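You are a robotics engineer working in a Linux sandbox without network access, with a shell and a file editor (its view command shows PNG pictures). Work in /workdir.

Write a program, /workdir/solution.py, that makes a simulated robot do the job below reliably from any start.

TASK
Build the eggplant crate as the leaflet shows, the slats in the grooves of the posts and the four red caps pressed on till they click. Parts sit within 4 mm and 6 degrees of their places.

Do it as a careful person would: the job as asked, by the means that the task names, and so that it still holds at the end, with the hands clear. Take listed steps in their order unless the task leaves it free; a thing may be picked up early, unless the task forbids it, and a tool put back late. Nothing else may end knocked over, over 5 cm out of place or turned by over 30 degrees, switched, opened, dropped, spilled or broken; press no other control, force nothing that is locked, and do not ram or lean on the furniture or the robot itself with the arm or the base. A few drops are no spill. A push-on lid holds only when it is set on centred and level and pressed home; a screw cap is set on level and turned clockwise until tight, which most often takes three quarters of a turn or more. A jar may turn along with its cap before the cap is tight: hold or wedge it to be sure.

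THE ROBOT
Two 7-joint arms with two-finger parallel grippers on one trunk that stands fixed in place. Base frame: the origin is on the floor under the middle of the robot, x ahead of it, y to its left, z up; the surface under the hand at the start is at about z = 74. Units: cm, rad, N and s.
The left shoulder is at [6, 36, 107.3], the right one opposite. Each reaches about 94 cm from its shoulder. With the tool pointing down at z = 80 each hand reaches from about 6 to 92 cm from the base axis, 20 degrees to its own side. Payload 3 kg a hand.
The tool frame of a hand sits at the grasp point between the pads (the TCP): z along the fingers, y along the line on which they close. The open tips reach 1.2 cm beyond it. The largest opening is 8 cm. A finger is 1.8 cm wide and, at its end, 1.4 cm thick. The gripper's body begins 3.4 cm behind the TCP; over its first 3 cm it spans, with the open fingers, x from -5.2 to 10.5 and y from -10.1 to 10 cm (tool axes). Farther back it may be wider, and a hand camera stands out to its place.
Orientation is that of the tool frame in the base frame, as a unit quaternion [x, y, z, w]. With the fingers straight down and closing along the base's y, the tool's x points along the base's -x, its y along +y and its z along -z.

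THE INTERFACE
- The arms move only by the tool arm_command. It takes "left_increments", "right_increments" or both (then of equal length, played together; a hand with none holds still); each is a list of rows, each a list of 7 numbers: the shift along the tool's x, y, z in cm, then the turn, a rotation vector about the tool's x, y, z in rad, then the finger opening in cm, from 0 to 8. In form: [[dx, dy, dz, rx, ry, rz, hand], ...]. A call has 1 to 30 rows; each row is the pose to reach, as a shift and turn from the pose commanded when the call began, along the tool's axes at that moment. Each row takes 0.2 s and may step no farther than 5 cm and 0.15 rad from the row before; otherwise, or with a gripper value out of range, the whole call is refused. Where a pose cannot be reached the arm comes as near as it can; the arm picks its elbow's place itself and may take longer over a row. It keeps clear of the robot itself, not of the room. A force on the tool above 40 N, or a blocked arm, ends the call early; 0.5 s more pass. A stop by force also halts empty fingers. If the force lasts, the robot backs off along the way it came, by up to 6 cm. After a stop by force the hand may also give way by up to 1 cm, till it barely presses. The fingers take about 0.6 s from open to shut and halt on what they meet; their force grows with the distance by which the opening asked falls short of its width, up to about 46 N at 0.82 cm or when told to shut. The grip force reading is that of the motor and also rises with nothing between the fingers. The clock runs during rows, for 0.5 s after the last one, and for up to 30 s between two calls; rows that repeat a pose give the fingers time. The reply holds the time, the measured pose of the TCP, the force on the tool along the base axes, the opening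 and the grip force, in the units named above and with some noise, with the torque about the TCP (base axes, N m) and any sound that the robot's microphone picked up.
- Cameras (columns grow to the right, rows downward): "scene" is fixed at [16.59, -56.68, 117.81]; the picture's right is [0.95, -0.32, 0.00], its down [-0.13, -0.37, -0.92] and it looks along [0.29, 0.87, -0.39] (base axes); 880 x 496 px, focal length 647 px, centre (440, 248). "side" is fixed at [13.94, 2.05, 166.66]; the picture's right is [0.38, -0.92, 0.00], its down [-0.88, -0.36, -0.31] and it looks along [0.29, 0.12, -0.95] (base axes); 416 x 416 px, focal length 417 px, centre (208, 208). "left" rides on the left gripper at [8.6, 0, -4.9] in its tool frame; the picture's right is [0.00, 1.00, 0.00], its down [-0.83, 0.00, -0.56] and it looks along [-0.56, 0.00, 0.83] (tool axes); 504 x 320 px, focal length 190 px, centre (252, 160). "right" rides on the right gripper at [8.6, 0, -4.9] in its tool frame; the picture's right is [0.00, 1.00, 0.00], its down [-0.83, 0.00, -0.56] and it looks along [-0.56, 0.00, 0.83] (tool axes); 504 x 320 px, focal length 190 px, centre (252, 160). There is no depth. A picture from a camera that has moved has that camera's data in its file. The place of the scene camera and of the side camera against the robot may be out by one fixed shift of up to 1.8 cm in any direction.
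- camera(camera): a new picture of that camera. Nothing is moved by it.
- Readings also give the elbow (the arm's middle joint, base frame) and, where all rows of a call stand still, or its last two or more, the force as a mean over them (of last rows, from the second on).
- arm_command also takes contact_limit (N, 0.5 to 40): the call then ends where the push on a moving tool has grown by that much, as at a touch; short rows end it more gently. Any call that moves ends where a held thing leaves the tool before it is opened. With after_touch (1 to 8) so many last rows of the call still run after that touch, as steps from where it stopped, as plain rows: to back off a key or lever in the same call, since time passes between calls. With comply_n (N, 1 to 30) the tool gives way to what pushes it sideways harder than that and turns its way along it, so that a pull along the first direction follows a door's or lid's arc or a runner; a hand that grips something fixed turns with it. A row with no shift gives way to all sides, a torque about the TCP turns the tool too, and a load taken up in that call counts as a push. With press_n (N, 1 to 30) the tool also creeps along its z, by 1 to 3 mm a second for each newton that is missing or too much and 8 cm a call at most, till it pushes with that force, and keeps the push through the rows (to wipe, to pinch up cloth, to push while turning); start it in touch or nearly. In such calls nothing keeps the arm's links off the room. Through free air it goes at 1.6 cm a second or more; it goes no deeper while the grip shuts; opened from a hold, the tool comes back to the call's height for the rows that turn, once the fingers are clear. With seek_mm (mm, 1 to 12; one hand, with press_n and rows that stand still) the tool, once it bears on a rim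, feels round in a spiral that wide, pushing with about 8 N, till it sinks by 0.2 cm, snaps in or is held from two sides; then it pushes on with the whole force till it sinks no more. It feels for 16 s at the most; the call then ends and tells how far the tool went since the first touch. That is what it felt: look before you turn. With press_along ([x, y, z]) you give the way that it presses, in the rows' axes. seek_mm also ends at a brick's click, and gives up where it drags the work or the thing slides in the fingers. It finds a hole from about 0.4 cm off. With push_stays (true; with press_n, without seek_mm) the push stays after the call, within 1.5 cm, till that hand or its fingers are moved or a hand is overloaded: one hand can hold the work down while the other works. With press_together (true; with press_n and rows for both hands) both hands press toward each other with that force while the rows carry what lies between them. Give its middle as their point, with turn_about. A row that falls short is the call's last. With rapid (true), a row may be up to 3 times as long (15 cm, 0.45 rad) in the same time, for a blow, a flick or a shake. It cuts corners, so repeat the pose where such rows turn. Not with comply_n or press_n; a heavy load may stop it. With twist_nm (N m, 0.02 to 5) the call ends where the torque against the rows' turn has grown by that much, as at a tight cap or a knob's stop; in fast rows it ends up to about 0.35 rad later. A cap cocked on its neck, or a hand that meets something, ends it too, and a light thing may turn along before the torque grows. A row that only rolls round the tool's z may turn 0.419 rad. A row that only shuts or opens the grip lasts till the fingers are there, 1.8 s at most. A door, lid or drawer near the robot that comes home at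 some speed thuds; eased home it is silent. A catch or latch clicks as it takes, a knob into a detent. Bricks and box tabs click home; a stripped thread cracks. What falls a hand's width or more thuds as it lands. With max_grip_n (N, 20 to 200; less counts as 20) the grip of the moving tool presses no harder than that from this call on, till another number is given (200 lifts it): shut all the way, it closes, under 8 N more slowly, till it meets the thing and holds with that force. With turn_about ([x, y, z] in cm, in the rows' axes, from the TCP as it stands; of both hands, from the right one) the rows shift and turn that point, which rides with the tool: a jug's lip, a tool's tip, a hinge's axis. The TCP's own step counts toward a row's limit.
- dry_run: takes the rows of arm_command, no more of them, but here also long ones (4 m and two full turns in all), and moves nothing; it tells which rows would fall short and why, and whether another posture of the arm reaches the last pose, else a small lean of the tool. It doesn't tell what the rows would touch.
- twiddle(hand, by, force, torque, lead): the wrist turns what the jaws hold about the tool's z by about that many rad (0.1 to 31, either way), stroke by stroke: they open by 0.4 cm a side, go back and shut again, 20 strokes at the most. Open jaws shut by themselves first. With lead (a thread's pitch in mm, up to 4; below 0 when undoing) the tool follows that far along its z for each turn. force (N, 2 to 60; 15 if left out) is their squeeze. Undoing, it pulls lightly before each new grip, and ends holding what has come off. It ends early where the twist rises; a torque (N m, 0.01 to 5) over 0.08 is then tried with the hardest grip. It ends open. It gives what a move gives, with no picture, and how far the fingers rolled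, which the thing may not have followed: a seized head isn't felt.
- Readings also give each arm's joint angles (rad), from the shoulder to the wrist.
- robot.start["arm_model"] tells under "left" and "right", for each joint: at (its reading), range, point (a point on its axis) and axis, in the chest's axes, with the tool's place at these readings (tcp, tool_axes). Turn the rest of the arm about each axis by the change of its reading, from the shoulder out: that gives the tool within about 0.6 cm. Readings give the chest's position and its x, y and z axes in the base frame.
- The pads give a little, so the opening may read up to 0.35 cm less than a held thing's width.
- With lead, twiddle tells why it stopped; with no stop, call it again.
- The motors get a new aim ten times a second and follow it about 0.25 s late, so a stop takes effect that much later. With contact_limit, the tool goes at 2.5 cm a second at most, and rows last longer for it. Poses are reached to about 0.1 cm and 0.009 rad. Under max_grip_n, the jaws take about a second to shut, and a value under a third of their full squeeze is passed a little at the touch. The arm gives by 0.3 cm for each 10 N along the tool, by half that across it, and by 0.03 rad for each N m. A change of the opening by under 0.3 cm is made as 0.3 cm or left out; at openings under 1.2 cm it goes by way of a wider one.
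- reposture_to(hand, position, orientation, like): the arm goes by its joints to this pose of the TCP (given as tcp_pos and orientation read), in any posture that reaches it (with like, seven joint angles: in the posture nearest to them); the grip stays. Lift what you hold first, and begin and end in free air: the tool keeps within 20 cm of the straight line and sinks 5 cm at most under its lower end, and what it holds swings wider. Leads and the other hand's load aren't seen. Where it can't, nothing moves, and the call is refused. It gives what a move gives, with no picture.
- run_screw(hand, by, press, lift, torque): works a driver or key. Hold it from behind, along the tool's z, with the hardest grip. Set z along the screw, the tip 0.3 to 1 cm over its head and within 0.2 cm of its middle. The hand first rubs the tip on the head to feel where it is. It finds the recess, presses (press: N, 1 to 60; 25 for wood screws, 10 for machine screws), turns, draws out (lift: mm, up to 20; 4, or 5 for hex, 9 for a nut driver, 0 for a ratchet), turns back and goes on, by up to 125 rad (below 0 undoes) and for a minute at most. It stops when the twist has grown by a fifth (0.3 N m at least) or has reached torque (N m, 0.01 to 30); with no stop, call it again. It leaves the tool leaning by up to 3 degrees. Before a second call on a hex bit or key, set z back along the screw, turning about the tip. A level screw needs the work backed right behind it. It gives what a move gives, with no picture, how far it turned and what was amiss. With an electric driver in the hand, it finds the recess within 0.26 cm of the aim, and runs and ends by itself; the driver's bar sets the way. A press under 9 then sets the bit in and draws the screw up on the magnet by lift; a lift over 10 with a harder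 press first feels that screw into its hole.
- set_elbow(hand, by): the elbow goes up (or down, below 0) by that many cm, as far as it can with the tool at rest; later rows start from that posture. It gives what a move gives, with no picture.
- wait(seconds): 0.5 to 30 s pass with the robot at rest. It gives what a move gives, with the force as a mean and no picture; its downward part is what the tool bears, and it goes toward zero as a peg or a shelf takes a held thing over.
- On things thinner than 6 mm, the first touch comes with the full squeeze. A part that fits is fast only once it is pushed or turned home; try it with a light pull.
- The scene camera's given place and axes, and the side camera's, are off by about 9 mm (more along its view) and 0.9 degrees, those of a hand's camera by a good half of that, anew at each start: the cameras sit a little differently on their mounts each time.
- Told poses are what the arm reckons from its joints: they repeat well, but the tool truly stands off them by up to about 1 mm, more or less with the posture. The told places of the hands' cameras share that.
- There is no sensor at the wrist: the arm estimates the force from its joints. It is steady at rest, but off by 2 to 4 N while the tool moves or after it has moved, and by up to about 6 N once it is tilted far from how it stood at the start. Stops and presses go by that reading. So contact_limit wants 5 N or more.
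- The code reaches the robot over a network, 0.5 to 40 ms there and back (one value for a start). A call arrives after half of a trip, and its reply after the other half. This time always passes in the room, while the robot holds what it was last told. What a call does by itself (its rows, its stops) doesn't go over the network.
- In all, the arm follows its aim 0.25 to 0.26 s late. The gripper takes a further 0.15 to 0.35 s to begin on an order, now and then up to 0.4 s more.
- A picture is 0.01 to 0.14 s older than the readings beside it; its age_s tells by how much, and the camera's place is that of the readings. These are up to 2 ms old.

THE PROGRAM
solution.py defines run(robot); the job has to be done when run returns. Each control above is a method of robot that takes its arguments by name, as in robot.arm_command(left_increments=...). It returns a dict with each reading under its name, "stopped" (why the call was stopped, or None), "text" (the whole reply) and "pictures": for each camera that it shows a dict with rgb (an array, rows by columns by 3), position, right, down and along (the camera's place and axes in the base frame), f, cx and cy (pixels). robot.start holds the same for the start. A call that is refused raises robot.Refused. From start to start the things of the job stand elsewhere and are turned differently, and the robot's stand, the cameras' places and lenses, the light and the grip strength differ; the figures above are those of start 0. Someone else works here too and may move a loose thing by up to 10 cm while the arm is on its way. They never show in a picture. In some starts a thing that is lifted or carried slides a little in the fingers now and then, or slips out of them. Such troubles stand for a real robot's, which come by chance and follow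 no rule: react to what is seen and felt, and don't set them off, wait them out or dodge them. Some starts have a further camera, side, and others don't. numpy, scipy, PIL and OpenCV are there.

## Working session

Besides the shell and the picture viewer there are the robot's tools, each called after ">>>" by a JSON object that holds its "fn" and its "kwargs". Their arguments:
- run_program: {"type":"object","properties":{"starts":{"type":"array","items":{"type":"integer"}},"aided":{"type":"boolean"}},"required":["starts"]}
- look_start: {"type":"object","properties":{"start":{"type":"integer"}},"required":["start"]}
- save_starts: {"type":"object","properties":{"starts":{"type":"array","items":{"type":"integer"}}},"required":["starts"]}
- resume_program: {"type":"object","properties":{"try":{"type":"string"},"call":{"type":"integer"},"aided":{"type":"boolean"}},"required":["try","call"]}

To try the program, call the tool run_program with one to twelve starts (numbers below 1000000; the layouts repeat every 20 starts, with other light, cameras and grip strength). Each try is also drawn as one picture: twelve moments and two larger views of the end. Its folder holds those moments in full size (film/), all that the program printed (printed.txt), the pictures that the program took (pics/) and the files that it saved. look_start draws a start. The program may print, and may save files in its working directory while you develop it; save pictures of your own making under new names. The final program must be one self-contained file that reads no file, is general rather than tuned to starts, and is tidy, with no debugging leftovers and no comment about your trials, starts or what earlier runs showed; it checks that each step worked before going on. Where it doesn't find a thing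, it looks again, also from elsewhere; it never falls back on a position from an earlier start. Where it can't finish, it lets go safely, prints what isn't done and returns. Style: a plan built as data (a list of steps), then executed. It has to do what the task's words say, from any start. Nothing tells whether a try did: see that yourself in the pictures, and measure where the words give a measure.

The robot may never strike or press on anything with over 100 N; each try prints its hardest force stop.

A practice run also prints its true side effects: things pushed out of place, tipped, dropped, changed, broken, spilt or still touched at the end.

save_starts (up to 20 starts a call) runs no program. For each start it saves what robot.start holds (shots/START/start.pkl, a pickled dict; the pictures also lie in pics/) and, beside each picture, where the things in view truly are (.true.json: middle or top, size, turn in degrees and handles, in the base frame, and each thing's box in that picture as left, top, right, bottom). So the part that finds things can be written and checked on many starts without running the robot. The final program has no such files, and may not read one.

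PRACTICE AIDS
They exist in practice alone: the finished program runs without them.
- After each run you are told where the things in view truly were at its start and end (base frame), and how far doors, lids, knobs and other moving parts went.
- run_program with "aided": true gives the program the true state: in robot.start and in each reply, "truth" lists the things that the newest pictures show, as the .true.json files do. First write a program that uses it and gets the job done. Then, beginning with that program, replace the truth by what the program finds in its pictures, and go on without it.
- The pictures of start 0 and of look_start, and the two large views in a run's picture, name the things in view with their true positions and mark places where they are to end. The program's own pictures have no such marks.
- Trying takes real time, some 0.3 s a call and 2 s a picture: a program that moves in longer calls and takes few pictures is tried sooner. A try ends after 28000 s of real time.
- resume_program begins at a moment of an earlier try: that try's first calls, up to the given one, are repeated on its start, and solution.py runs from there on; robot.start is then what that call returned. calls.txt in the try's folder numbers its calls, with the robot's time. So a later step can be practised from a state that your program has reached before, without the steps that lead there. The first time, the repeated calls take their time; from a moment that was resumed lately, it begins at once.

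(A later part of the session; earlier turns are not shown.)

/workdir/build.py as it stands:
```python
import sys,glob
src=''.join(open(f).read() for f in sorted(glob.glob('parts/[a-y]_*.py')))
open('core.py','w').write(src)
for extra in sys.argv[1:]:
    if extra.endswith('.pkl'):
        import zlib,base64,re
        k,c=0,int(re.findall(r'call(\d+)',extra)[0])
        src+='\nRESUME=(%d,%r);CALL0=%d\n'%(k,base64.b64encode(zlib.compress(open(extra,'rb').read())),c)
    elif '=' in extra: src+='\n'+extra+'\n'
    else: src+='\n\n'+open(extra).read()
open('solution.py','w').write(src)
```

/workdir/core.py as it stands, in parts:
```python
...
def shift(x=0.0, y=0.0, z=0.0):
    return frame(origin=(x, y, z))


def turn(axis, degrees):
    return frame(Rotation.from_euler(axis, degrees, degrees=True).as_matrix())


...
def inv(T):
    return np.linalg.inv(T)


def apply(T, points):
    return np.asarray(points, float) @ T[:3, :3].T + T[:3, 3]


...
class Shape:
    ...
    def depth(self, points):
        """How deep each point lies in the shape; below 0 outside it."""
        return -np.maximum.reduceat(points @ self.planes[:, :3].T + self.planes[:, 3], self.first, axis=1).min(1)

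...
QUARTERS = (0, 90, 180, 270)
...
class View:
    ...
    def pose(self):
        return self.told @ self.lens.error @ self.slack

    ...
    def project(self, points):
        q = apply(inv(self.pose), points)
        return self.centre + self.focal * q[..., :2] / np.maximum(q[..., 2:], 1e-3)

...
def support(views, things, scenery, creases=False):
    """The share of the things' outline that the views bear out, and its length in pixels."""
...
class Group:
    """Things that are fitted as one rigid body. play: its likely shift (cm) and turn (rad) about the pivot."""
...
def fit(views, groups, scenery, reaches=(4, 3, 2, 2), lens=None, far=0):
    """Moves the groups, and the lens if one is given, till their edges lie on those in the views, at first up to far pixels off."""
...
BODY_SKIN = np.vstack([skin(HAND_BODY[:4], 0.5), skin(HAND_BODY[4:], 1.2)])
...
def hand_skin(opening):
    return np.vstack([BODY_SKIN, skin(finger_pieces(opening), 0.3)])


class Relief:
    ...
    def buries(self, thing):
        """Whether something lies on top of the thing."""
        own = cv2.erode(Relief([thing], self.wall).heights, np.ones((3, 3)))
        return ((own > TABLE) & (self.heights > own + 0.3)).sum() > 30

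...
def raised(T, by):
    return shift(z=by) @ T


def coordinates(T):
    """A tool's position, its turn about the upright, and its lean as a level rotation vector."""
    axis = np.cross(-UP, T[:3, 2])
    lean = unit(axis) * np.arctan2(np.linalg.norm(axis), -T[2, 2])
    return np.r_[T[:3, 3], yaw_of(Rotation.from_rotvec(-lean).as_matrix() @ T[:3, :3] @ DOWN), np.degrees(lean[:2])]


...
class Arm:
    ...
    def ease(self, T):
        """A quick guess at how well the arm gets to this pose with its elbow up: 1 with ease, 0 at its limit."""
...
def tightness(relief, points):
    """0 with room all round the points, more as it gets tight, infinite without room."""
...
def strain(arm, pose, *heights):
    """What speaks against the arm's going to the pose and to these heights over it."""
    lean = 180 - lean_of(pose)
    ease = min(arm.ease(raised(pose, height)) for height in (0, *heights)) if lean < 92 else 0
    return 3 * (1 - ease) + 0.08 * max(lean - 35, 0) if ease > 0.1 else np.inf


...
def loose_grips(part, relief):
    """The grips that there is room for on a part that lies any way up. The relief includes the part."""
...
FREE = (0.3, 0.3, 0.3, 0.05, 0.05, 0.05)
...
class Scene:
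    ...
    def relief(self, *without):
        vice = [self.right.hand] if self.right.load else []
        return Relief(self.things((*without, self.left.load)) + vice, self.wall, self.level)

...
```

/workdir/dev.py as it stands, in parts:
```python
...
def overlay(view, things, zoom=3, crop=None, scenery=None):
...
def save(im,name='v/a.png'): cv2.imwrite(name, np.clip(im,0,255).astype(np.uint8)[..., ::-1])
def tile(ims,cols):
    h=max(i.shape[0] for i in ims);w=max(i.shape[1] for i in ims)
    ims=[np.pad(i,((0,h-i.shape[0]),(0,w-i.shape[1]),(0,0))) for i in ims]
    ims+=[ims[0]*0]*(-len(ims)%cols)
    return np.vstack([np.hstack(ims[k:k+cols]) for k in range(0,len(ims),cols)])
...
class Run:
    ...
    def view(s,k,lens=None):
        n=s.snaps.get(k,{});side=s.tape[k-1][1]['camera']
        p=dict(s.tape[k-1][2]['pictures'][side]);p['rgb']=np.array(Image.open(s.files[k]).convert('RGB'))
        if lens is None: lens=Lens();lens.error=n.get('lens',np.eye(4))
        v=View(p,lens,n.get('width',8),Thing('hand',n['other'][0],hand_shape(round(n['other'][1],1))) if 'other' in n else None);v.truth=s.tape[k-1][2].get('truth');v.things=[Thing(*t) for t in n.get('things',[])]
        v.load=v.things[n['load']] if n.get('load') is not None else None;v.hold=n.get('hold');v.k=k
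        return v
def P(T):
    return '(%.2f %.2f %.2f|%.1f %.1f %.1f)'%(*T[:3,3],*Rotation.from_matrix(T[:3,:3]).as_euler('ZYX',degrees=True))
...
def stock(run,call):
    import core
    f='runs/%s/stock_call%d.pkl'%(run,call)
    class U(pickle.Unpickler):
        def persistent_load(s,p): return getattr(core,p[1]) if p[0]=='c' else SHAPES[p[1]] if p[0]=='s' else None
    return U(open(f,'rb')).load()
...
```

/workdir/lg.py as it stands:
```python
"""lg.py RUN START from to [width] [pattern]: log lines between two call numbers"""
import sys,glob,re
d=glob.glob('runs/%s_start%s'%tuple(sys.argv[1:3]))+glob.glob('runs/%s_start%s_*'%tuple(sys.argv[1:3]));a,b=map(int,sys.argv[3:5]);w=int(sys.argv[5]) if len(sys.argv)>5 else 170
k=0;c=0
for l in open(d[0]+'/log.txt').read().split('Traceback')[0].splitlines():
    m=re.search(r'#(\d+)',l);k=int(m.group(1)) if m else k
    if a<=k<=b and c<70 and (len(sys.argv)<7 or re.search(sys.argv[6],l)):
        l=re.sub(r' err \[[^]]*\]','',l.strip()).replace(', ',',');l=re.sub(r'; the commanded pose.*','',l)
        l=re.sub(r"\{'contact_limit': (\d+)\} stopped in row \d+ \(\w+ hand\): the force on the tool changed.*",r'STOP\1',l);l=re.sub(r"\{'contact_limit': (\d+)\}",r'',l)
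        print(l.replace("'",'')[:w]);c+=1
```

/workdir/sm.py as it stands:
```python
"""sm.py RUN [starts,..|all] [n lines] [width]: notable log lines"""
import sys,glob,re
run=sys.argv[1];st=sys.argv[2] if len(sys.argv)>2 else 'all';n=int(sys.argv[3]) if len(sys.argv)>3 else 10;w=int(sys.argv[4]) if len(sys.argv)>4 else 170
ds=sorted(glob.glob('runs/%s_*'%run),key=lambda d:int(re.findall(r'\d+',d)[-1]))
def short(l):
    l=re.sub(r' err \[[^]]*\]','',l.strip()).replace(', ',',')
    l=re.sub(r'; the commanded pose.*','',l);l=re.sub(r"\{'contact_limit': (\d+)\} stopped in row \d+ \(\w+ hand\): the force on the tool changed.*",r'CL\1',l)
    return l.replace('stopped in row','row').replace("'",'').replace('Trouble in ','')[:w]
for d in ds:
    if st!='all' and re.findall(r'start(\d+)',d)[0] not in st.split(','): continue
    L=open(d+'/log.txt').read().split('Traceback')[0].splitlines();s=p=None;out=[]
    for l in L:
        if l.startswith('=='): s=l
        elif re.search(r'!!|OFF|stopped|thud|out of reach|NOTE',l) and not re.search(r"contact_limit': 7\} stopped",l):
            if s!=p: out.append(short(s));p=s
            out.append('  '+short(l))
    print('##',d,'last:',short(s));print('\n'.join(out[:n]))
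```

```bash
cd /workdir; python lg.py 022 65 45 352 190 '==|best|!!|NOTE|truth' 2>&1 | head -80
```

```text
== fit_part (post,-1,-1) #45 t 203
best post (40.20 23.01 75.95|0.2 0.1 0.1) d [-0.01 -0.01 0.00|-0.0 0.1 -0.2] 0.87
NOTE drop post row 2 of 21
!! Trouble in fit_part the post slipped out of the fingers
== recover #53 t 216
== take_stock #53 t 216
truth #57 OFF corner post [32.2,24.6,75.6] d[-8.0,-3.8,-4.5] tilt 98; OFF corner cap [31.2,20.4,75.0] d[-1.5,-2.2,-0.2] tilt 9
best floor (53.08 20.00 73.98|91.8 -0.1 0.0) d [0.04 -0.01 -0.01|0.0 -0.0 0.0] 0.91
best long rack (51.80 44.94 74.00|-172.4 -0.0 -0.0) d [-0.00 -0.03 0.00|0.0 -0.0 0.0] 0.90
best short rack (54.37 -2.06 73.97|0.9 0.0 0.0) d [-0.01 0.06 -0.01|0.0 0.0 -0.1] 0.92
best post rack (40.30 20.38 73.98|0.4 -0.1 0.1) d [0.01 0.04 -0.01|0.0 -0.0 -0.0] 0.88
best long slat (52.49 39.90 74.84|-172.4 0.2 -0.5) d [0.00 0.05 0.04|0.6 0.1 -0.0] 0.93
best long slat (52.03 43.26 74.84|-172.4 0.0 -0.5) d [0.00 0.01 0.04|-0.1 0.1 -0.0] 0.97
best long slat (51.58 46.64 74.85|-172.5 0.2 -0.6) d [-0.00 0.00 0.04|-0.2 0.2 -0.1] 0.92
best long slat (51.15 49.93 74.81|-172.3 -0.0 0.9) d [-0.02 0.06 0.00|1.1 -0.1 0.1] 0.96
best short slat (54.25 4.73 74.76|0.9 0.3 -0.1) d [-0.00 0.01 -0.01|0.2 0.2 -0.0] 0.97
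best short slat (54.33 1.31 74.73|0.9 0.2 -0.3) d [0.03 -0.02 -0.04|-0.2 0.1 0.0] 0.97
best short slat (54.38 -2.08 74.72|1.0 0.2 -0.1) d [0.02 -0.03 -0.04|-0.3 0.2 -0.0] 0.97
best short slat (54.44 -5.48 74.72|0.9 0.2 -0.3) d [0.00 -0.04 -0.04|-0.2 0.2 -0.0] 0.98
best divider (54.50 -8.84 74.67|0.7 0.2 0.4) d [0.01 -0.01 -0.09|0.5 0.1 -0.1] 0.93
best post (40.18 28.45 75.96|-89.6 0.2 -0.0) d [0.01 -0.01 0.00|-0.1 -0.0 -0.0] 0.92
best post (41.87 21.83 85.34|8.5 -0.3 -1.0) d [0.02 -0.03 -0.01|-0.1 -0.1 0.5] 0.29
best post (40.23 17.65 75.93|-90.1 0.2 -0.2) d [-0.01 -0.02 -0.01|-0.1 0.1 -0.4] 0.92
best post (40.29 12.24 75.91|-179.7 0.0 -0.2) d [0.02 -0.02 -0.00|-0.1 -0.1 -0.2] 0.94
best cap (31.57 14.16 74.28|13.7 -9.9 -2.0) d [0.04 0.04 0.02|0.1 0.4 -0.2] 0.91
best cap (32.77 22.63 74.39|4.2 -2.1 0.4) d [0.02 -0.03 -0.07|0.0 0.0 0.0] 0.37
best cap (38.18 48.70 74.04|15.8 -0.0 -0.3) d [0.03 0.02 0.03|-0.3 -0.0 0.3] 0.97
best cap (44.24 -8.78 73.92|45.7 -1.0 0.1) d [0.06 0.00 -0.08|0.1 -1.0 0.0] 0.96
best post (36.21 23.46 76.27|-105.5 2.0 98.2) d [13.48 22.96 0.47|17.2 126.1 108.5] 0.94
best post (36.22 23.46 76.27|-105.5 2.1 98.2) d [-0.00 0.00 -0.01|0.0 0.0 -0.1] 0.95
best cap (31.32 20.47 74.30|-5.2 -9.4 1.2) d [-0.02 -0.05 -0.03|0.3 0.5 0.4] 0.93
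best cap (31.32 20.47 74.30|-5.2 -9.3 1.3) d [-0.00 -0.00 -0.00|0.0 0.1 -0.0] 0.93
best cap (31.28 20.42 88.00|-3.3 0.0 0.0) d [-0.03 -0.05 0.00|0.0 0.0 1.9] 0.25
best post (36.22 23.46 76.27|-105.5 2.1 98.2) d [-0.00 0.00 -0.00|0.0 0.0 0.0] 0.94
best post (36.22 23.46 76.27|-105.5 2.1 98.2) d [0.00 -0.00 0.00|-0.0 -0.0 -0.0] 0.94
best cap (31.32 20.46 74.30|-94.9 1.2 9.7) d [0.01 -0.00 -0.00|0.3 -0.3 -89.8] 0.93
best cap (31.32 20.47 74.30|-5.2 -9.4 1.3) d [-0.00 -0.01 0.00|-0.2 0.3 89.9] 0.93
best cap (31.28 20.42 88.00|-3.3 0.0 0.0) d [-0.03 -0.05 0.00|0.0 0.0 1.9] 0.25
best cap (31.60 14.16 74.21|13.6 -10.8 -1.4) d [0.06 0.03 -0.06|0.7 -0.4 -0.3] 0.93
best cap (31.60 14.16 74.21|13.6 -10.8 -1.4) d [0.00 -0.00 -0.00|-0.0 -0.0 0.0] 0.93
best post (36.15 23.45 76.26|-105.5 2.1 98.2) d [0.03 -0.01 0.07|-0.0 -0.0 -0.0] 0.93
best post (36.15 23.45 76.26|-105.5 2.1 98.2) d [0.00 0.00 0.00|-0.0 -0.0 0.0] 0.93
NOTE stock: missing [] astray [(cap,[31.5,14.1,75.0],11),(post,[32.2,24.6,75.7],98)]
== fit_part (post,-1,-1) #117 t 351
NOTE   choose 20.3 table w2.4   post (36.15 23.45 76.26|-105.5 2.1 98.2) at [28,26,76,165,7,19] put [34,0,76,180,0,28] open 3.7 1.3s
best post (36.18 23.37 76.20|-105.6 2.2 98.0) d [0.07 -0.06 -0.05|-0.2 -0.1 -0.1] 0.80
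truth #137 LOAD d[-0.11,-0.07,0.1] tilt 90/90.1
best post (42.54 -0.59 77.91|-90.2 0.2 89.9) d [-0.00 -0.03 0.01|-0.2 0.1 -0.1] 0.79
best post (42.54 -0.59 77.91|-90.2 0.3 89.8) d [-0.00 -0.03 0.01|-0.3 0.1 -0.1] 0.79
best post (42.54 -0.59 77.91|-90.2 0.3 89.8) d [0.00 -0.00 0.00|-0.1 0.0 -0.1] 0.79
== take_stock #142 t 401
best floor (53.11 20.01 73.99|91.8 -0.1 0.0) d [0.01 -0.03 0.01|0.0 -0.0 0.1] 0.92
best long rack (51.82 44.98 74.00|-172.3 0.0 -0.0) d [-0.03 -0.04 0.00|0.0 0.0 0.0] 0.91
best short rack (54.38 -2.10 73.98|0.9 0.0 0.0) d [0.01 -0.03 0.01|0.0 0.0 0.0] 0.92
best post rack (40.32 20.38 73.99|0.4 -0.1 0.0) d [0.02 0.00 0.01|-0.0 0.0 0.0] 0.92
best long slat (52.52 39.99 74.81|-172.3 0.1 -1.0) d [-0.01 0.00 0.01|0.1 0.0 0.1] 0.95
best long slat (52.05 43.31 74.83|-172.5 0.1 -0.5) d [0.00 0.01 0.02|-0.1 0.1 -0.1] 0.98
best long slat (51.60 46.69 74.87|-172.4 0.3 -1.0) d [-0.00 -0.00 0.05|-0.6 0.3 -0.2] 0.96
best long slat (51.14 49.86 74.79|-172.3 -0.1 2.5) d [0.03 0.18 -0.02|2.7 -0.2 0.1] 0.93
best short slat (54.26 4.72 74.77|0.9 0.4 0.3) d [0.00 0.04 -0.00|0.5 0.4 -0.0] 0.97
best short slat (54.33 1.30 74.79|0.9 0.2 -0.2) d [0.03 -0.00 0.02|-0.1 0.1 0.0] 0.97
best short slat (54.39 -2.11 74.76|0.9 0.3 -0.2) d [0.03 -0.02 -0.01|-0.3 0.3 -0.1] 0.96
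best short slat (54.47 -5.50 74.75|1.0 0.2 -0.1) d [0.02 -0.02 -0.02|-0.1 0.2 0.0] 0.97
best divider (54.50 -8.88 74.63|0.9 0.5 0.4) d [0.00 -0.01 -0.13|0.5 0.4 0.1] 0.93
best post (40.19 28.46 75.99|-89.0 0.2 0.1) d [0.00 -0.02 0.04|0.1 0.0 0.5] 0.92
best post (40.26 17.63 75.98|-89.3 0.1 0.1) d [0.02 -0.01 0.04|0.1 0.0 0.3] 0.92
best post (40.30 12.24 75.95|-179.4 -0.1 -0.1) d [0.03 -0.01 0.02|0.0 -0.2 0.1] 0.92
best cap (31.59 14.19 74.28|13.3 -10.6 -1.2) d [0.01 0.03 0.07|0.2 0.2 -0.3] 0.94
best cap (38.17 48.71 74.05|15.7 -0.1 -0.7) d [0.02 0.03 0.05|-0.7 -0.1 0.2] 0.97
best cap (44.25 -8.80 73.96|45.5 -0.8 -0.3) d [0.05 -0.02 -0.04|-0.3 -0.8 -0.2] 0.95
```

```bash
cd /workdir; python lg.py 022 65 143 352 190 '==|best (post|cap) \(|!!|NOTE|truth' 2>&1 | tail -n +8| head -80; grep -n "" runs/022_start65/printed.txt | head -20
```

```text
best cap (31.31 20.50 74.25|-5.4 -9.3 1.7) d [-0.02 0.03 -0.05|0.4 0.1 -0.3] 0.96
best cap (31.59 14.15 74.23|13.6 -10.5 -1.1) d [-0.01 -0.00 0.02|0.3 0.3 0.0] 0.92
best cap (31.59 14.15 74.23|103.4 1.2 -10.5) d [0.00 -0.00 0.00|-0.1 0.1 90.0] 0.91
best post (42.58 -0.44 75.16|-90.1 0.3 90.1) d [-0.06 -0.04 0.02|0.1 -0.1 -0.3] 0.94
best post (42.58 -0.44 75.17|-104.3 -89.5 104.2) d [-0.00 0.01 -0.01|0.0 -0.0 89.8] 0.94
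NOTE stock: missing [] astray [(cap,[31.4,14.1,75.0],11),(post,[38.5,-0.4,75.2],90)]
NOTE   choose 4.5 (post,-1,-1) w2.4   post (42.58 -0.44 75.17|-104.3 -89.5 104.2) at [36,0,76,180,0,-40] put [60,11,83,-88,-50,-2] open 3.7 1.0s
best post (42.58 -0.45 75.17|-96.8 -89.5 96.7) d [-0.00 -0.02 0.01|0.1 0.1 0.0] 0.97
truth #343 LOAD d[-0.1,0.06,-0.14] tilt 0/0.2
best post (59.64 10.81 79.46|92.2 -0.2 0.1) d [0.04 0.01 0.02|0.1 -0.0 0.1] 0.89
best post (59.61 10.65 75.77|93.7 -0.2 0.2) d [-0.04 -0.08 0.03|0.2 -0.1 1.9] 0.88
best post (59.57 10.66 75.74|92.3 -0.2 0.2) d [-0.03 -0.04 0.00|0.2 -0.1 0.5] 0.86
== fit_part (post,-1,1) #350 t 620
1:Mishap: the post slipped out of the fingers
2:Mishap: the long slat slipped out of the fingers
3:Mishap: the short slat does not go in
4:Mishap: the short slat does not go in
5:Mishap: the short slat does not go in
6:Mishap: the short slat slipped out of the fingers
7:Mishap: the right hand met the short slat
8:Mishap: the short slat does not go in
9:Mishap: the short slat does not go in
10:Mishap: the short slat does not sit right
11:Not done: short slat, short slat, long slat, long slat, short slat, short slat, divider, cap, cap, cap, cap
12:time 2495
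```

```bash
cd /workdir; python build.py >/dev/null; cat > t49.py <<'E'
from dev import *
R=Run('022_start65')
ks=[k for k in R.calls if 295<k<352];print(ks)
def test(ks):
    vs=[R.view(k) for k in ks];T=vs[-1].things
    return vs,T
for grp in ([k for k in ks if k<318][-5:],[k for k in ks if 340<k<346],[k for k in ks if k>=346]):
    vs,T=test(grp)
    p=vs[-1].load or min([t for t in T if t.kind=='post'],key=lambda t:np.linalg.norm(t.middle-((38.5,-.4,75) if grp[0]<318 else (59.6,10.7,80))))
    print(grp,P(p.pose))
    p0=p.pose
    for a in QUARTERS:
        p.pose=p0@turn('z',a)
        fit(vs,[Group([p],FREE,p.pose@shift(*p.shape.middle))],T,(3,2))
        print(a,'%.2f %.0f'%support(vs,[p],T,True),['%.2f %.0f'%support([v],[p],T,True) for v in vs])
    p.pose=p0
    ims=[]
    for v in vs:
        c=v.project(p.middle);x,y=int(np.clip(c[0],70,434)),int(np.clip(c[1],70,250))
        ims.append(overlay(v,[],3,(x-70,y-70,x+70,y+70)))
    save(tile(ims,3),'v/a%d.png'%grp[0])
E
python t49.py 2>&1 | tail -30
```

```text
[301, 304, 307, 310, 316, 321, 343, 344, 349, 350]
[301, 304, 307, 310, 316] (42.60 -0.50 75.20|-90.0 0.0 90.0)
0 0.94 2947 ['0.97 507', '0.86 771', '0.98 587', '0.96 608', '0.99 474']
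90 0.94 3136 ['0.97 507', '0.97 589', '0.88 772', '0.93 794', '0.99 474']
180 0.89 2184 ['0.91 316', '0.93 395', '0.83 582', '0.90 607', '0.95 283']
270 0.90 1996 ['0.91 316', '0.79 578', '0.96 397', '0.95 421', '0.94 283']
[343, 344] (59.64 10.77 79.44|92.1 -0.2 0.0)
0 0.89 1217 ['0.95 874', '0.76 343']
90 0.78 895 ['0.90 436', '0.67 459']
180 0.81 804 ['0.89 437', '0.72 368']
270 0.92 1123 ['0.94 871', '0.84 252']
[349, 350] (59.52 10.75 75.74|91.8 -0.1 0.0)
0 0.87 1166 ['0.91 819', '0.77 348']
90 0.80 905 ['0.93 452', '0.67 453']
180 0.86 797 ['0.92 452', '0.78 345']
270 0.90 1055 ['0.92 815', '0.86 240']
```

```bash
cd /workdir; python -c "
from dev import *
ims=[cv2.imread('v/a%d.png'%k)[...,::-1] for k in (301,343,349)]
save(np.vstack([ims[0],np.hstack([ims[1][:,:840],ims[2][:,:420]]),np.hstack([ims[2][:,420:840],ims[2][:,:840]*0])]))"
```

```text
(no output)
```

View /workdir/v/a.png

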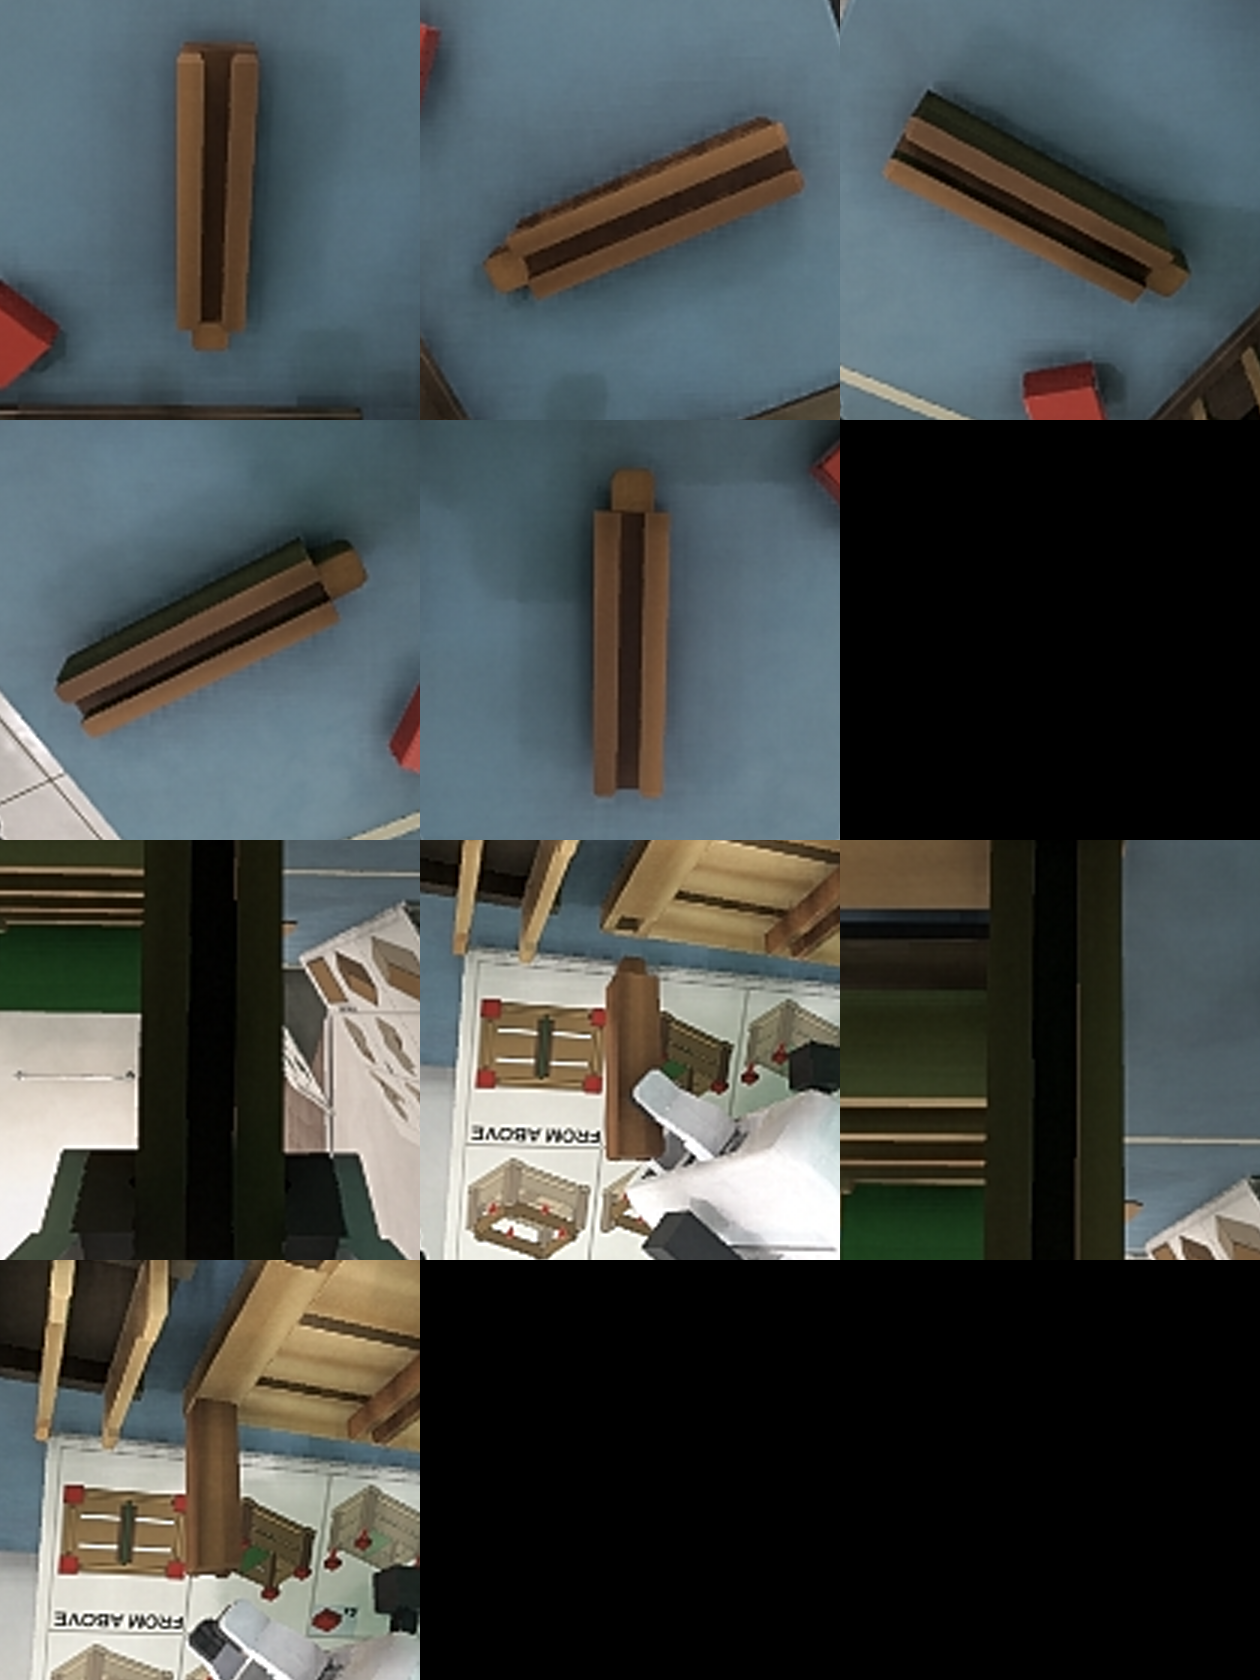

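```bash
cd /workdir; python sm.py 022 77 60 200 2>&1 | head -64; cat runs/022_start77/printed.txt | head
```

```text
## runs/022_start77 last: == clear_hands #2090 t 3403
== fit_part (long slat,-1,0) #157 t 464
  #200 l (52.57 15.62 80.88|-92.0 16.7 0.3) w 0.63 F [-1.9,2.1,0.0] ey 15 CL9
== fit_part (short slat,1,0) #258 t 671
  NOTE drop short slat row 6 of 12
  !! fit_part the short slat slipped out of the fingers
== take_stock #267 t 683
  truth #271 OFF short slat [58.1,2.1,76.2] d[0.6,9.7,-0.8] tilt 0
  NOTE stock: missing [] astray [(short slat,[58.1,2.0,76.2],180)]
== fit_part (short slat,1,0) #305 t 754
  NOTE   choose 1.9 (short slat,1,0) w0.7   short slat (58.08 2.05 78.38|171.8 0.1 -179.8) at [59,2,77,180,0,0] put [59,6,79,177,0,0] open 2.0 1.4s
  truth #316 LOAD d[0.1,-0.05,-0.08] tilt 0/179.8; OFF short slat [57.7,-8.4,77.0] d[0.2,-0.9,0.0] tilt 0; OFF short slat [57.1,-11.7,77.0] d[0.2,-0.8,0.0] tilt 0; OFF divider [56.7,-14.4,78.9] d[0.5,-0
== fit_part (long slat,-1,1) #324 t 794
  #368 l (52.67 15.79 86.24|-92.0 11.9 -0.2) w 0.63 F [-1.7,-0.2,2.8] ey 24 CL9
== slide long rack  #385 t 898
  NOTE drop long slat row 3 of 20
  !! fit_part the long slat slipped out of the fingers
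== take_stock #403 t 919
  truth #407 OFF long slat [56.6,38.3,78.2] d[-1.0,2.4,-7.5] tilt 0
  NOTE stock: missing [] astray [(long slat,[56.5,38.2,78.2],180),(divider,[56.7,-14.5,78.8],11)]
== fit_part (long slat,1,1) #492 t 1073
  NOTE choose: none [(divider,(56.54 -15.25 74.82|171.4 -0.2 11.2))]
== drag divider  #492 t 1081
  NOTE   choose 0.8 (long slat,1,1) w0.7   long slat (56.52 38.22 80.38|171.1 0.1 -179.9) at [57,38,78,-9,2,10] put [65,15,82,-92,10,0] open 2.0 0.8s
== take_stock #512 t 1130
  NOTE stock: missing [] astray [(divider,[56.7,-14.5,78.9],11)]
== fit_part (short slat,-1,1) #547 t 1173
  NOTE choose: none [(divider,(56.56 -15.25 74.83|171.4 -0.2 11.2))]
== slide short rack  #547 t 1184
  NOTE   choose 7.7 rack w0.7  shallow short slat (57.61 -8.42 74.79|-8.7 0.1 0.1) at [53,-8,80,171,0,0] put [53,-8,80,171,0,0] open 2.0 0.4s
  NOTE choose: none [(divider,(56.56 -15.25 74.83|171.4 -0.2 11.2))]
== slide short rack  #568 t 1224
  NOTE   choose 7.2 rack w0.7  shallow short slat (57.74 -8.52 74.82|-8.4 -0.1 0.1) at [62,-9,80,172,0,0] put [62,-9,80,172,0,0] open 2.0 0.4s
  NOTE choose: none [(divider,(56.56 -15.25 74.83|171.4 -0.2 11.2))]
== slide short rack  #587 t 1264
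  NOTE   choose 7.2 rack w0.7  shallow short slat (57.75 -8.47 74.84|-8.3 0.0 0.2) at [62,-9,80,172,0,0] put [62,-9,80,171,0,0] open 2.0 0.6s
  #592 l (62.26 -9.12 79.54|171.5 0.1 0.4) w 1.83 F [-2.53,2.53,8.2] ey 26 CL8
  NOTE choose: none [(divider,(56.56 -15.25 74.83|171.4 -0.2 11.2))]
== slide short rack  #607 t 1305
  NOTE   choose 7.2 rack w0.7  shallow short slat (57.77 -8.50 74.85|-8.3 0.1 0.1) at [62,-9,80,172,0,0] put [62,-9,80,172,0,0] open 2.0 1.3s
  #612 l (62.30 -9.21 79.51|171.5 -0.2 0.6) w 1.83 F [-2.33,2.69,8.35] ey 26 CL8
  NOTE choose: none [(divider,(56.56 -15.25 74.83|171.4 -0.2 11.2))]
== slide short rack  #630 t 1351
  NOTE   choose 7.2 rack w0.7  shallow short slat (57.77 -8.49 74.85|-8.7 0.1 -0.0) at [62,-9,80,171,0,0] put [62,-9,80,171,0,0] open 2.0 0.4s
  NOTE choose: none [(divider,(56.56 -15.25 74.83|171.4 -0.2 11.2))]
== slide short rack  #649 t 1391
  NOTE   choose 7.2 rack w0.7  shallow short slat (57.79 -8.50 74.85|-8.5 0.1 0.1) at [62,-9,80,172,0,0] put [62,-9,80,171,0,0] open 2.0 0.6s
  NOTE choose: none [(divider,(56.56 -15.25 74.83|171.4 -0.2 11.2))]
== slide short rack  #668 t 1433
  NOTE   choose 7.2 rack w0.7  shallow short slat (57.69 -8.55 74.85|-8.4 -0.1 -0.1) at [53,-8,80,-8,0,0] put [53,-8,80,-9,0,0] open 2.0 0.9s
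  NOTE choose: none [(divider,(56.56 -15.25 74.83|171.4 -0.2 11.2))]
== slide short rack  #712 t 1501
  NOTE   choose 7.2 rack w0.7  shallow short slat (57.64 -8.62 74.84|-8.2 -0.0 0.3) at [62,-9,80,-8,0,0] put [62,-9,80,-8,0,0] open 2.0 0.4s
  NOTE choose: none [(divider,(56.56 -15.25 74.83|171.4 -0.2 11.2))]
== slide short rack  #731 t 1539
  NOTE   choose 7.2 rack w0.7  shallow short slat (57.69 -8.62 74.84|-8.5 -0.0 0.2) at [62,-9,80,-9,0,0] put [62,-9,80,-8,0,0] open 2.0 0.4s
  NOTE choose: none [(divider,(56.56 -15.25 74.83|171.4 -0.2 11.2))]
== slide short rack  #750 t 1578
  NOTE   choose 7.2 rack w0.7  shallow short slat (57.64 -8.63 74.82|-8.6 0.0 0.4) at [53,-8,80,171,0,0] put [53,-8,80,172,0,0] open 2.0 0.4s
  NOTE choose: none [(divider,(56.56 -15.25 74.83|171.4 -0.2 11.2))]
== slide short rack  #794 t 1642
Mishap: the short slat slipped out of the fingers
Mishap: the long slat slipped out of the fingers
Mishap: no short slat can be brought to its place
Mishap: the short slat slipped out of the fingers
Mishap: no short slat can be brought to its place
Mishap: no short slat can be brought to its place
Mishap: no short slat can be brought to its place
Mishap: no short slat can be brought to its place
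Mishap: no short slat can be brought to its place
Mishap: no short slat can be brought to its place
```

```bash
cd /workdir; cat parts/f_plan.py
```

```text
# ------------------------------------------------------------------ grips

def tightness(relief, points):
    """0 with room all round the points, more as it gets tight, infinite without room."""
    gap = relief.wall_gap(points)
    for cost, margin in ((0, 0.875), (1, 0.5), (3, 0.25)):
        if gap > margin and relief.rise(points, margin) < -0.2:
            return cost
    return np.inf


def strain(arm, pose, *heights):
    """What speaks against the arm's going to the pose and to these heights over it."""
    lean = 180 - lean_of(pose)
    ease = min(arm.ease(raised(pose, height)) for height in (0, *heights)) if lean < 92 else 0
    return 3 * (1 - ease) + 0.08 * max(lean - 35, 0) if ease > 0.1 else np.inf


class Grip:
    """A way to take a thing. tool: the tool's pose in its frame; nudge: how the shutting fingers turn it first.

    A grip that isn't firm leaves the thing at some angle in the fingers. A shallow one needs the tips right down on what it lies on."""

    def __init__(self, tool, nudge, width, opening, cost, firm=True, shallow=False):
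        self.tool, self.approach, self.width, self.opening = tool, nudge @ tool, width, round(opening, 1)
        self.cost, self.firm, self.shallow = cost, firm, shallow


def grips_from_above(width, opening, top, bite, along=(0,), across=(0,), yaws=(0, 180), pitches=range(-30, 31, 5), nudges=()):
    """Grips whose tips go as far as bite under the top. A nudge is (axis, degrees, extra opening)."""
    grips = []
    for x, y, yaw, pitch, (axis, angle, extra) in itertools.product(along, across, yaws, pitches, [('x', 0, 0), *nudges]):
        tips = 1.2 * np.cos(np.radians(pitch)) + 0.9 * abs(np.sin(np.radians(pitch)))
        cost = 0.25 * np.hypot(x, y) + 0.04 * abs(pitch - 5) + 4 * extra
        grips.append(Grip(tool_pose(x, y, top - bite + tips, yaw, pitch), turn(axis, angle), width, opening + extra, cost))
    return sorted(grips, key=lambda grip: grip.cost)


def rack_grips(length, count):
    """Grips on the teeth between a rack's slots."""
    across = [y + aside for y in rack_slots(count - 1) for aside in (0, -0.5, 0.5)]
    return grips_from_above(1.0, 3.0, 2.07, 1.0, (0.8 - length / 2, length / 2 - 0.8), across, (90, 270), range(-20, 21, 10))


LEANS = [('x', 5, 0.3), ('x', -5, 0.3)]

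# The grips for things that stand as they should.
GRIPS = {
    'post': grips_from_above(2.4, 4.0, POST_HEIGHT, 2.6, yaws=QUARTERS),
    'long slat': grips_from_above(0.7, 1.9, SLAT_HEIGHT - 0.5, 1.8, (0, -2, 2, -4, 4, -6, 6), nudges=LEANS),
    'short slat': grips_from_above(0.7, 1.9, SLAT_HEIGHT - 0.5, 1.8, (0, -1, 1, -2, 2, -2.5, 2.5, -3, 3), nudges=LEANS),
    'divider': grips_from_above(0.7, 2.4, DIVIDER_HEIGHT, 2.0, (0, -2, 2)),
    'cap': grips_from_above(3.1, 4.6, CAP_HEIGHT, 1.3, yaws=QUARTERS, pitches=range(-30, 46, 5), nudges=[('z', 8, 0.3), ('z', -8, 0.3)]),
    'long rack': rack_grips(LONG, 4),
    'short rack': rack_grips(SHORT, 5),
}


class Pinch:
    """Two opposite faces of a part, round a point between them. The fingers set them square if they are off by less than give."""

    def __init__(self, kind, axis, width, point, give=-1):
        self.axis, self.width, self.point, self.give = np.eye(3)[axis], width, np.array(point, float), give
        grid = np.mgrid[-2.45:2.5:0.1, -2.45:2.5:0.1].reshape(2, -1).T @ np.delete(np.eye(3), axis, 0) + point
        self.faces = [face[SHAPES[kind].depth(face) > 0] for face in (grid + side * (width / 2 - 0.1) * self.axis for side in SIGNS)]

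    def area(self, tool):
        """How much of the faces, in square cm, the pads of a tool at this pose would cover."""
        seen = [apply(inv(tool), face) for face in self.faces]
        return 0.01 * min(((abs(face[:, 0]) < 0.9) & (abs(face[:, 2] - 0.3) < 0.9)).sum() for face in seen)


def slat_pinches(kind, length):
    places = np.linspace(1.1 - length / 2, length / 2 - 1.1, int(length / 1.6))
    return [Pinch(kind, 1, 0.7, (x, 0, SLAT_HEIGHT / 2), 22) for x in places] + \
           [Pinch(kind, 2, 3.4 if abs(x) < length / 2 - 2.4 else SLAT_HEIGHT, (x, 0, SLAT_HEIGHT / 2)) for x in places]


PINCHES = {
    'post': [Pinch('post', axis, 2.4, (0, 0, z), 9) for axis in (0, 1) for z in (1.0, 3.0, 5.0, 7.0, 8.6)],
    'long slat': slat_pinches('long slat', LONG),
    'short slat': slat_pinches('short slat', SHORT),
    'divider': [Pinch('divider', 1, 0.7, (x, 0, z), 22) for x in (-4.4, -2, 0, 2, 4.4) for z in (1.2, 4.1, 7.0)],
    'cap': [Pinch('cap', axis, 3.1, (0, 0, z), 9) for axis in (0, 1) for z in (0.2, 0.8, 1.45)] + [Pinch('cap', 2, CAP_HEIGHT, (0, 0, 0.78))],
}


def loose_grips(part, relief):
    """The grips that there is room for on a part that lies any way up. The relief includes the part."""
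    grips, skews = [], (0, -8, 8, -25, 25, 45) if part.kind == 'cap' else (0, -8, 8)
    for pinch, side in itertools.product(PINCHES[part.kind], SIGNS):
        point, axis = apply(part.pose, pinch.point), part.pose[:3, :3] @ pinch.axis * side
        slope, yaw = np.degrees(np.arcsin(axis[2].clip(-1, 1))), np.degrees(np.arctan2(-axis[0], axis[1]))
        rolls = {round(slope - np.clip(slope, -less, less)) for less in (0, 8, 20, 50)}
        for roll, skew, pitch in itertools.product([roll for roll in rolls if abs(roll) < 35], skews, range(-60, 61, 10)):
            axes = turn('z', yaw + skew) @ turn('x', roll) @ turn('y', pitch) @ frame(DOWN)
            off = np.degrees(np.arccos(min(axes[:3, 1] @ axis, 1)))
            way = unit(UP - axes[2, 1] * axes[:3, 1])
            for extra in (1.3, 2.2, 3.2)[:1 + int(off > 5) + int(off > 15)] if off < 52 else ():
                opening = round(pinch.width + extra, 1)
                rise = max(relief.rise(apply(shift(*point) @ axes, hand_skin(opening)), 0.25) + 0.22, 0)
                approach = inv(part.pose) @ shift(*(point + way * rise / way[2])) @ axes
                area = pinch.area(approach) if rise < 3.5 else 0
                if area > 0.25:
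                    firm, middle = off <= pinch.give and area > 0.8, shift(*pinch.point)
                    nudge = middle @ twist(np.r_[0, 0, 0, np.cross(pinch.axis * side, approach[:3, 1]) * firm]) @ inv(middle)
                    cost = 0.2 * np.linalg.norm(point - part.middle) + 0.03 * abs(pitch) + 0.08 * (off + abs(roll)) + 3 * max(1.8 - area, 0)
                    grips.append(Grip(inv(nudge) @ approach, nudge, pinch.width, opening, cost, firm, rise > 0 and area < 1.2))
                    break
    return sorted(grips, key=lambda grip: grip.cost)


def lying(part):
    """The part as it would lie flat on the bare table."""
    axes = part.pose[:3, {'post': [0, 1], 'cap': [0, 1, 2]}.get(part.kind, [1])].T
    axis = max([*axes, *-axes], key=lambda axis: axis[2])
    pose = twist(np.r_[part.middle, unit(np.cross(axis, UP)) * np.arccos(min(axis[2], 1))]) @ shift(*-part.middle) @ part.pose
    return Thing(part.kind, shift(z=TABLE - apply(pose, part.shape.corners)[:, 2].min()) @ pose)


def heading(part):
    """The way that a part's length runs over the table, in degrees."""
    x, y, _ = part.pose[:3, np.ptp(part.shape.corners, axis=0).argmax()]
    return np.degrees(np.arctan2(y, x))


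def touches(part, alone):
    """Tool poses that set the fingertips on top of a part, the best first. alone: the part's own relief."""
    long_way = np.eye(3)[np.ptp(part.shape.corners, axis=0).argmax()] * (part.shape.radius - 2.6)
    for pitch, along, yaw in itertools.product((0, 20, -20, 40), (0, -0.8, 0.8), range(0, 360, 30)):
        spot = apply(part.pose, part.shape.middle + along * long_way) * (1, 1, 0)
        yield tool_pose(*spot[:2], alone.rise(spot[None], 1.5), heading(part) + yaw, pitch) @ shift(0.9 * np.sign(pitch), 0, -1.2)


def shortest_way(yaw, passable, arrived, step=1.5, most=24):
    """The fewest level shifts, on a grid turned by yaw, that lead over passable ones to one that has arrived."""
    axes, ways, queue = step * turn('z', yaw)[:2, :2], {(0, 0): []}, [(0, 0)]
    for cell in queue:
        if len(ways[cell]) > 1 and arrived(*axes @ cell):
            return ways[cell]
        for move in sorted(itertools.product((-1, 0, 1), repeat=2), key=lambda move: np.hypot(*move)):
            near = cell[0] + move[0], cell[1] + move[1]
            if near not in ways and len(ways[cell]) < most:
                ways[near] = ways[cell] + [shift(*axes @ near)]
                queue += [near] * bool(passable(*axes @ near))
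    return None


# ------------------------------------------------------------------ places for parts

class Seat:
    """The place of a part on a base: the floor, a rack or, with None, the table. entry: how far over it the part first meets that."""

    def __init__(self, name, kind, pose, entry, base='floor', posts=(), may_fall=0.0, turns=None, cost=0.0):
        self.name, self.kind, self.pose, self.entry, self.base = name, kind, pose, entry, base
        self.posts, self.may_fall, self.turns, self.cost = posts, may_fall, turns or ALIKE[kind], cost

    def ways_in(self, pose, tool):
        """Ways for the tool, from just over the seat at this pose till the part is caught in it; tool: its pose at the very end.

        A slat goes between the posts one end first, and leans on that post while the other end follows."""
        if len(self.posts) < 2:
            return [[raised(tool, self.entry + 0.25), raised(tool, max(self.entry - 0.6, 0))]]
        tilt = np.degrees(0.9 / np.ptp(SHAPES[self.kind].corners[:, 0]))
        stops = (-0.2, 0.75, tilt), (-0.2, 0, tilt), (0.2, 0, tilt), (0.2, -0.9, tilt), (0, -1.4, 0)
        return [[pose @ shift(end * x, 0, self.entry + z) @ turn('y', end * angle) @ inv(pose) @ tool for x, z, angle in stops] for end in SIGNS]

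    def release(self, relief, tool, opening):
        """What speaks against letting go with the tool at this pose, and how much higher it must stay for want of room."""
        best = (np.inf, self.may_fall)
        for height in np.arange(0, self.may_fall + 0.01, 0.4):
            if 2 * height < best[0]:
                cost = tightness(relief, apply(raised(tool, height), hand_skin(round(opening, 1)))) + 2 * height
                best = (cost, height) if cost < best[0] else best
        return best


VICE = frame(np.array([(0, 0, 1), (1, 0, 0), (0, 1, 0)]).T, (47, 2, 99))


class Vice(Seat):
    """The right hand, held level and rolled by some degrees, as a place for a slat: it takes the slat's end, to turn it on edge."""

    def __init__(self, kind, roll):
        self.tool, corners = VICE @ turn('z', roll), SHAPES[kind].corners
        pose = self.tool @ turn('y', -90) @ shift(corners[:, 0].max() - 1.0, 0, -corners[:, 2].max() / 2)
        super().__init__('right hand', kind, pose, 0, None, cost=3)
        self.hand = cKDTree(apply(self.tool, hand_skin(2.6)))

    def release(self, relief, tool, opening):
        gap = self.hand.query(apply(tool, hand_skin(round(opening, 1))[::3]), distance_upper_bound=3)[0].min()
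        return (max(3 - gap, 0) + 0.06 * (180 - lean_of(tool)) if gap > 0.9 else np.inf), 0.0


def rack_seats(kind):
    entry, turns = (TENON, turns_of(kind, range(0, 360, 30))) if kind == 'post' else (1.3, None)
    return [Seat('rack', kind, place, entry, rack, turns=turns, cost=2)
            for rack, held in RACKS.items() if kind in dict(held) for _, place in held]


def table_seats(kind, spot):
    """Ways to lay a part down at a spot on the table, the more costly the farther it then is from standing as it should."""
    shape, seats = SHAPES[kind], []
    lies = {'post': [(90, 15)], 'cap': [(0, 0), (90, 10), (180, 25)]}.get(kind, [(0, 10), (90, 25)])
    for (tilt, cost), yaw in itertools.product(lies, range(0, 360, 30)):
        pose = turn('z', yaw) @ turn('y' if kind in ('post', 'cap') else 'x', tilt) @ shift(*-shape.middle)
        pose = shift(*spot, TABLE - apply(pose, shape.corners)[:, 2].min()) @ pose
        seats.append(Seat('table', kind, pose, 0.5, None, may_fall=0.8, turns=turns_of(kind, QUARTERS) if kind == 'post' else None, cost=cost))
    return seats


def post_seat(a, b):
    yaw = {(-1, -1): 0, (1, -1): 90, (1, 1): 180, (-1, 1): -90}[a, b]
    return Seat(('post', a, b), 'post', upright(a * CORNER[0], b * CORNER[1], DECK, yaw), TENON)


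def slat_seat(length, side, ring):
    kind, z = length + ' slat', ring * SLAT_HEIGHT
    pose = upright(0, side * CORNER[1], DECK + z) if length == 'long' else upright(side * CORNER[0], 0, DECK + z, 90)
    posts = [('post', end, side) if length == 'long' else ('post', side, end) for end in SIGNS]
    return Seat((kind, side, ring), kind, pose, POST_HEIGHT - z, posts=posts, may_fall=4.0 if ring == 0 else 0.0)


def cap_seat(a, b):
    pose = shift(a * CORNER[0], b * CORNER[1], DECK + POST_HEIGHT - CAP_DEPTH)
    return Seat(('cap', a, b), 'cap', pose, CAP_DEPTH, posts=[('post', a, b)])


# ------------------------------------------------------------------ the plan

CORNERS = list(itertools.product(SIGNS, SIGNS))

PLAN = [
    ('survey',),
    *(('fit_part', post_seat(*corner)) for corner in CORNERS),
    *(('fit_part', slat_seat(length, side, ring)) for ring in (0, 1) for length in ('long', 'short') for side in SIGNS),
    ('fit_part', Seat(('divider',), 'divider', upright(0, 0, DECK, 90), POST_HEIGHT)),
    ('restore_racks',),
    *(('fit_part', cap_seat(*corner)) for corner in CORNERS),
    ('restore_racks',),
    ('clear_hands',),
]

SEATS = [step[1] for step in PLAN if step[0] == 'fit_part']
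MAX_MISHAPS = 8                         # in a row, without a further part set in
```

```bash
cd /workdir; cat t48.py; ls runs/022_start77/*.pkl | xargs -n1 basename | tr '\n' ' '; cat > t50.py <<'E'
from dev import *
j=stock('022_start77',547)
d=[p for p in j.parts if p.kind=='divider'][0]
for p in j.parts:
    if j.base.get(p) is j.fixtures['short rack'] or p is d: print(p.kind,P(inv(j.fixtures['short rack'].pose)@p.pose))
print(P(j.fixtures['short rack'].pose))
G=loose_grips(d,j.relief());print(len(G))
rel=j.relief(d);print('buries',rel.buries(d))
for g in G[:12]:
    take=d.pose@g.approach
    print(np.round(coordinates(take)).tolist(),'%.1f'%g.cost,g.firm,tightness(rel,apply(take,hand_skin(g.opening))),d.shape.depth(apply(g.tool,BODY_SKIN)).max().round(2),strain(j.left,take,7,14),[round(j.left.ease(raised(take,h)),2) for h in (0,7,14)])
R=Run('022_start77');ks=[k for k in R.calls if 515<k<548];print(ks)
save(tile([overlay(R.view(k),[],1) for k in ks[-6:]],2))
E
python t50.py 2>&1 | tail -30
```

```text
from dev import *
import sys
j=stock(sys.argv[1],int(sys.argv[2]));j.edge=getattr(j,'edge',44);j.homes={j.fixtures[k]:j.fixtures[k].pose for k in('long rack','short rack')};j.misses=[]
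class Stop(Exception): pass
def travel(goal,*a,**k): print('travel',np.round(coordinates(goal),1)); raise Stop
j.left.travel=travel;j.right.retrace=lambda:None
for p in j.parts:
    if j.astray(p) and (p.kind!='cap' or lean_of(p.pose)>20):
        print(p.kind,P(p.pose));t=time.time()
        print(show(j,j.choose([p],j.spare_seats(p),True)),'%.1f'%(time.time()-t))
        for name,f in (('drag',lambda:j.drag(p,0.5)),('unbuild',lambda:j.unbuild(p)),('pull',lambda:j.pull_away(p)),('drag0',lambda:j.drag(p,0))):
            t=time.time()
            try: print(name,f(),end=' ')
            except Stop:
                tb=sys.exc_info()[2]
                while tb:
                    L=tb.tb_frame.f_locals;fn=tb.tb_frame.f_code.co_name
                    if fn=='drag': print(name,[T[:2,3].round(1).tolist() for T in L['way']],end=' ')
                    if fn=='slide': print(name,L['thing'].kind,D(inv(L['thing'].pose)@L['goal']),end=' ')
                    tb=tb.tb_next
            print('%.1fs'%(time.time()-t))
snaps.pkl state_00_call0.pkl state_01_call42.pkl state_02_call65.pkl state_03_call87.pkl state_04_call111.pkl state_05_call157.pkl state_06_call217.pkl state_07_call237.pkl state_08_call258.pkl state_09_call324.pkl state_10_call385.pkl state_11_call547.pkl state_12_call1701.pkl state_20_call2090.pkl stock_call1125.pkl stock_call1204.pkl stock_call1275.pkl stock_call1701.pkl stock_call1756.pkl stock_call1811.pkl stock_call1866.pkl stock_call1923.pkl stock_call1978.pkl stock_call2033.pkl stock_call2090.pkl stock_call305.pkl stock_call492.pkl stock_call547.pkl stock_call936.pkl tape.pkl short slat (-0.01 0.01 0.80|-0.0 0.1 0.0)
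short slat (-0.01 -3.39 0.80|-0.0 0.1 0.1)
divider (-0.02 -6.90 0.84|-179.9 -0.2 11.2)
(57.63 -8.43 73.99|-8.7 -0.0 0.0)
0
buries False
[517, 520, 523, 526, 529, 532, 535, 538, 541, 544, 547]
```

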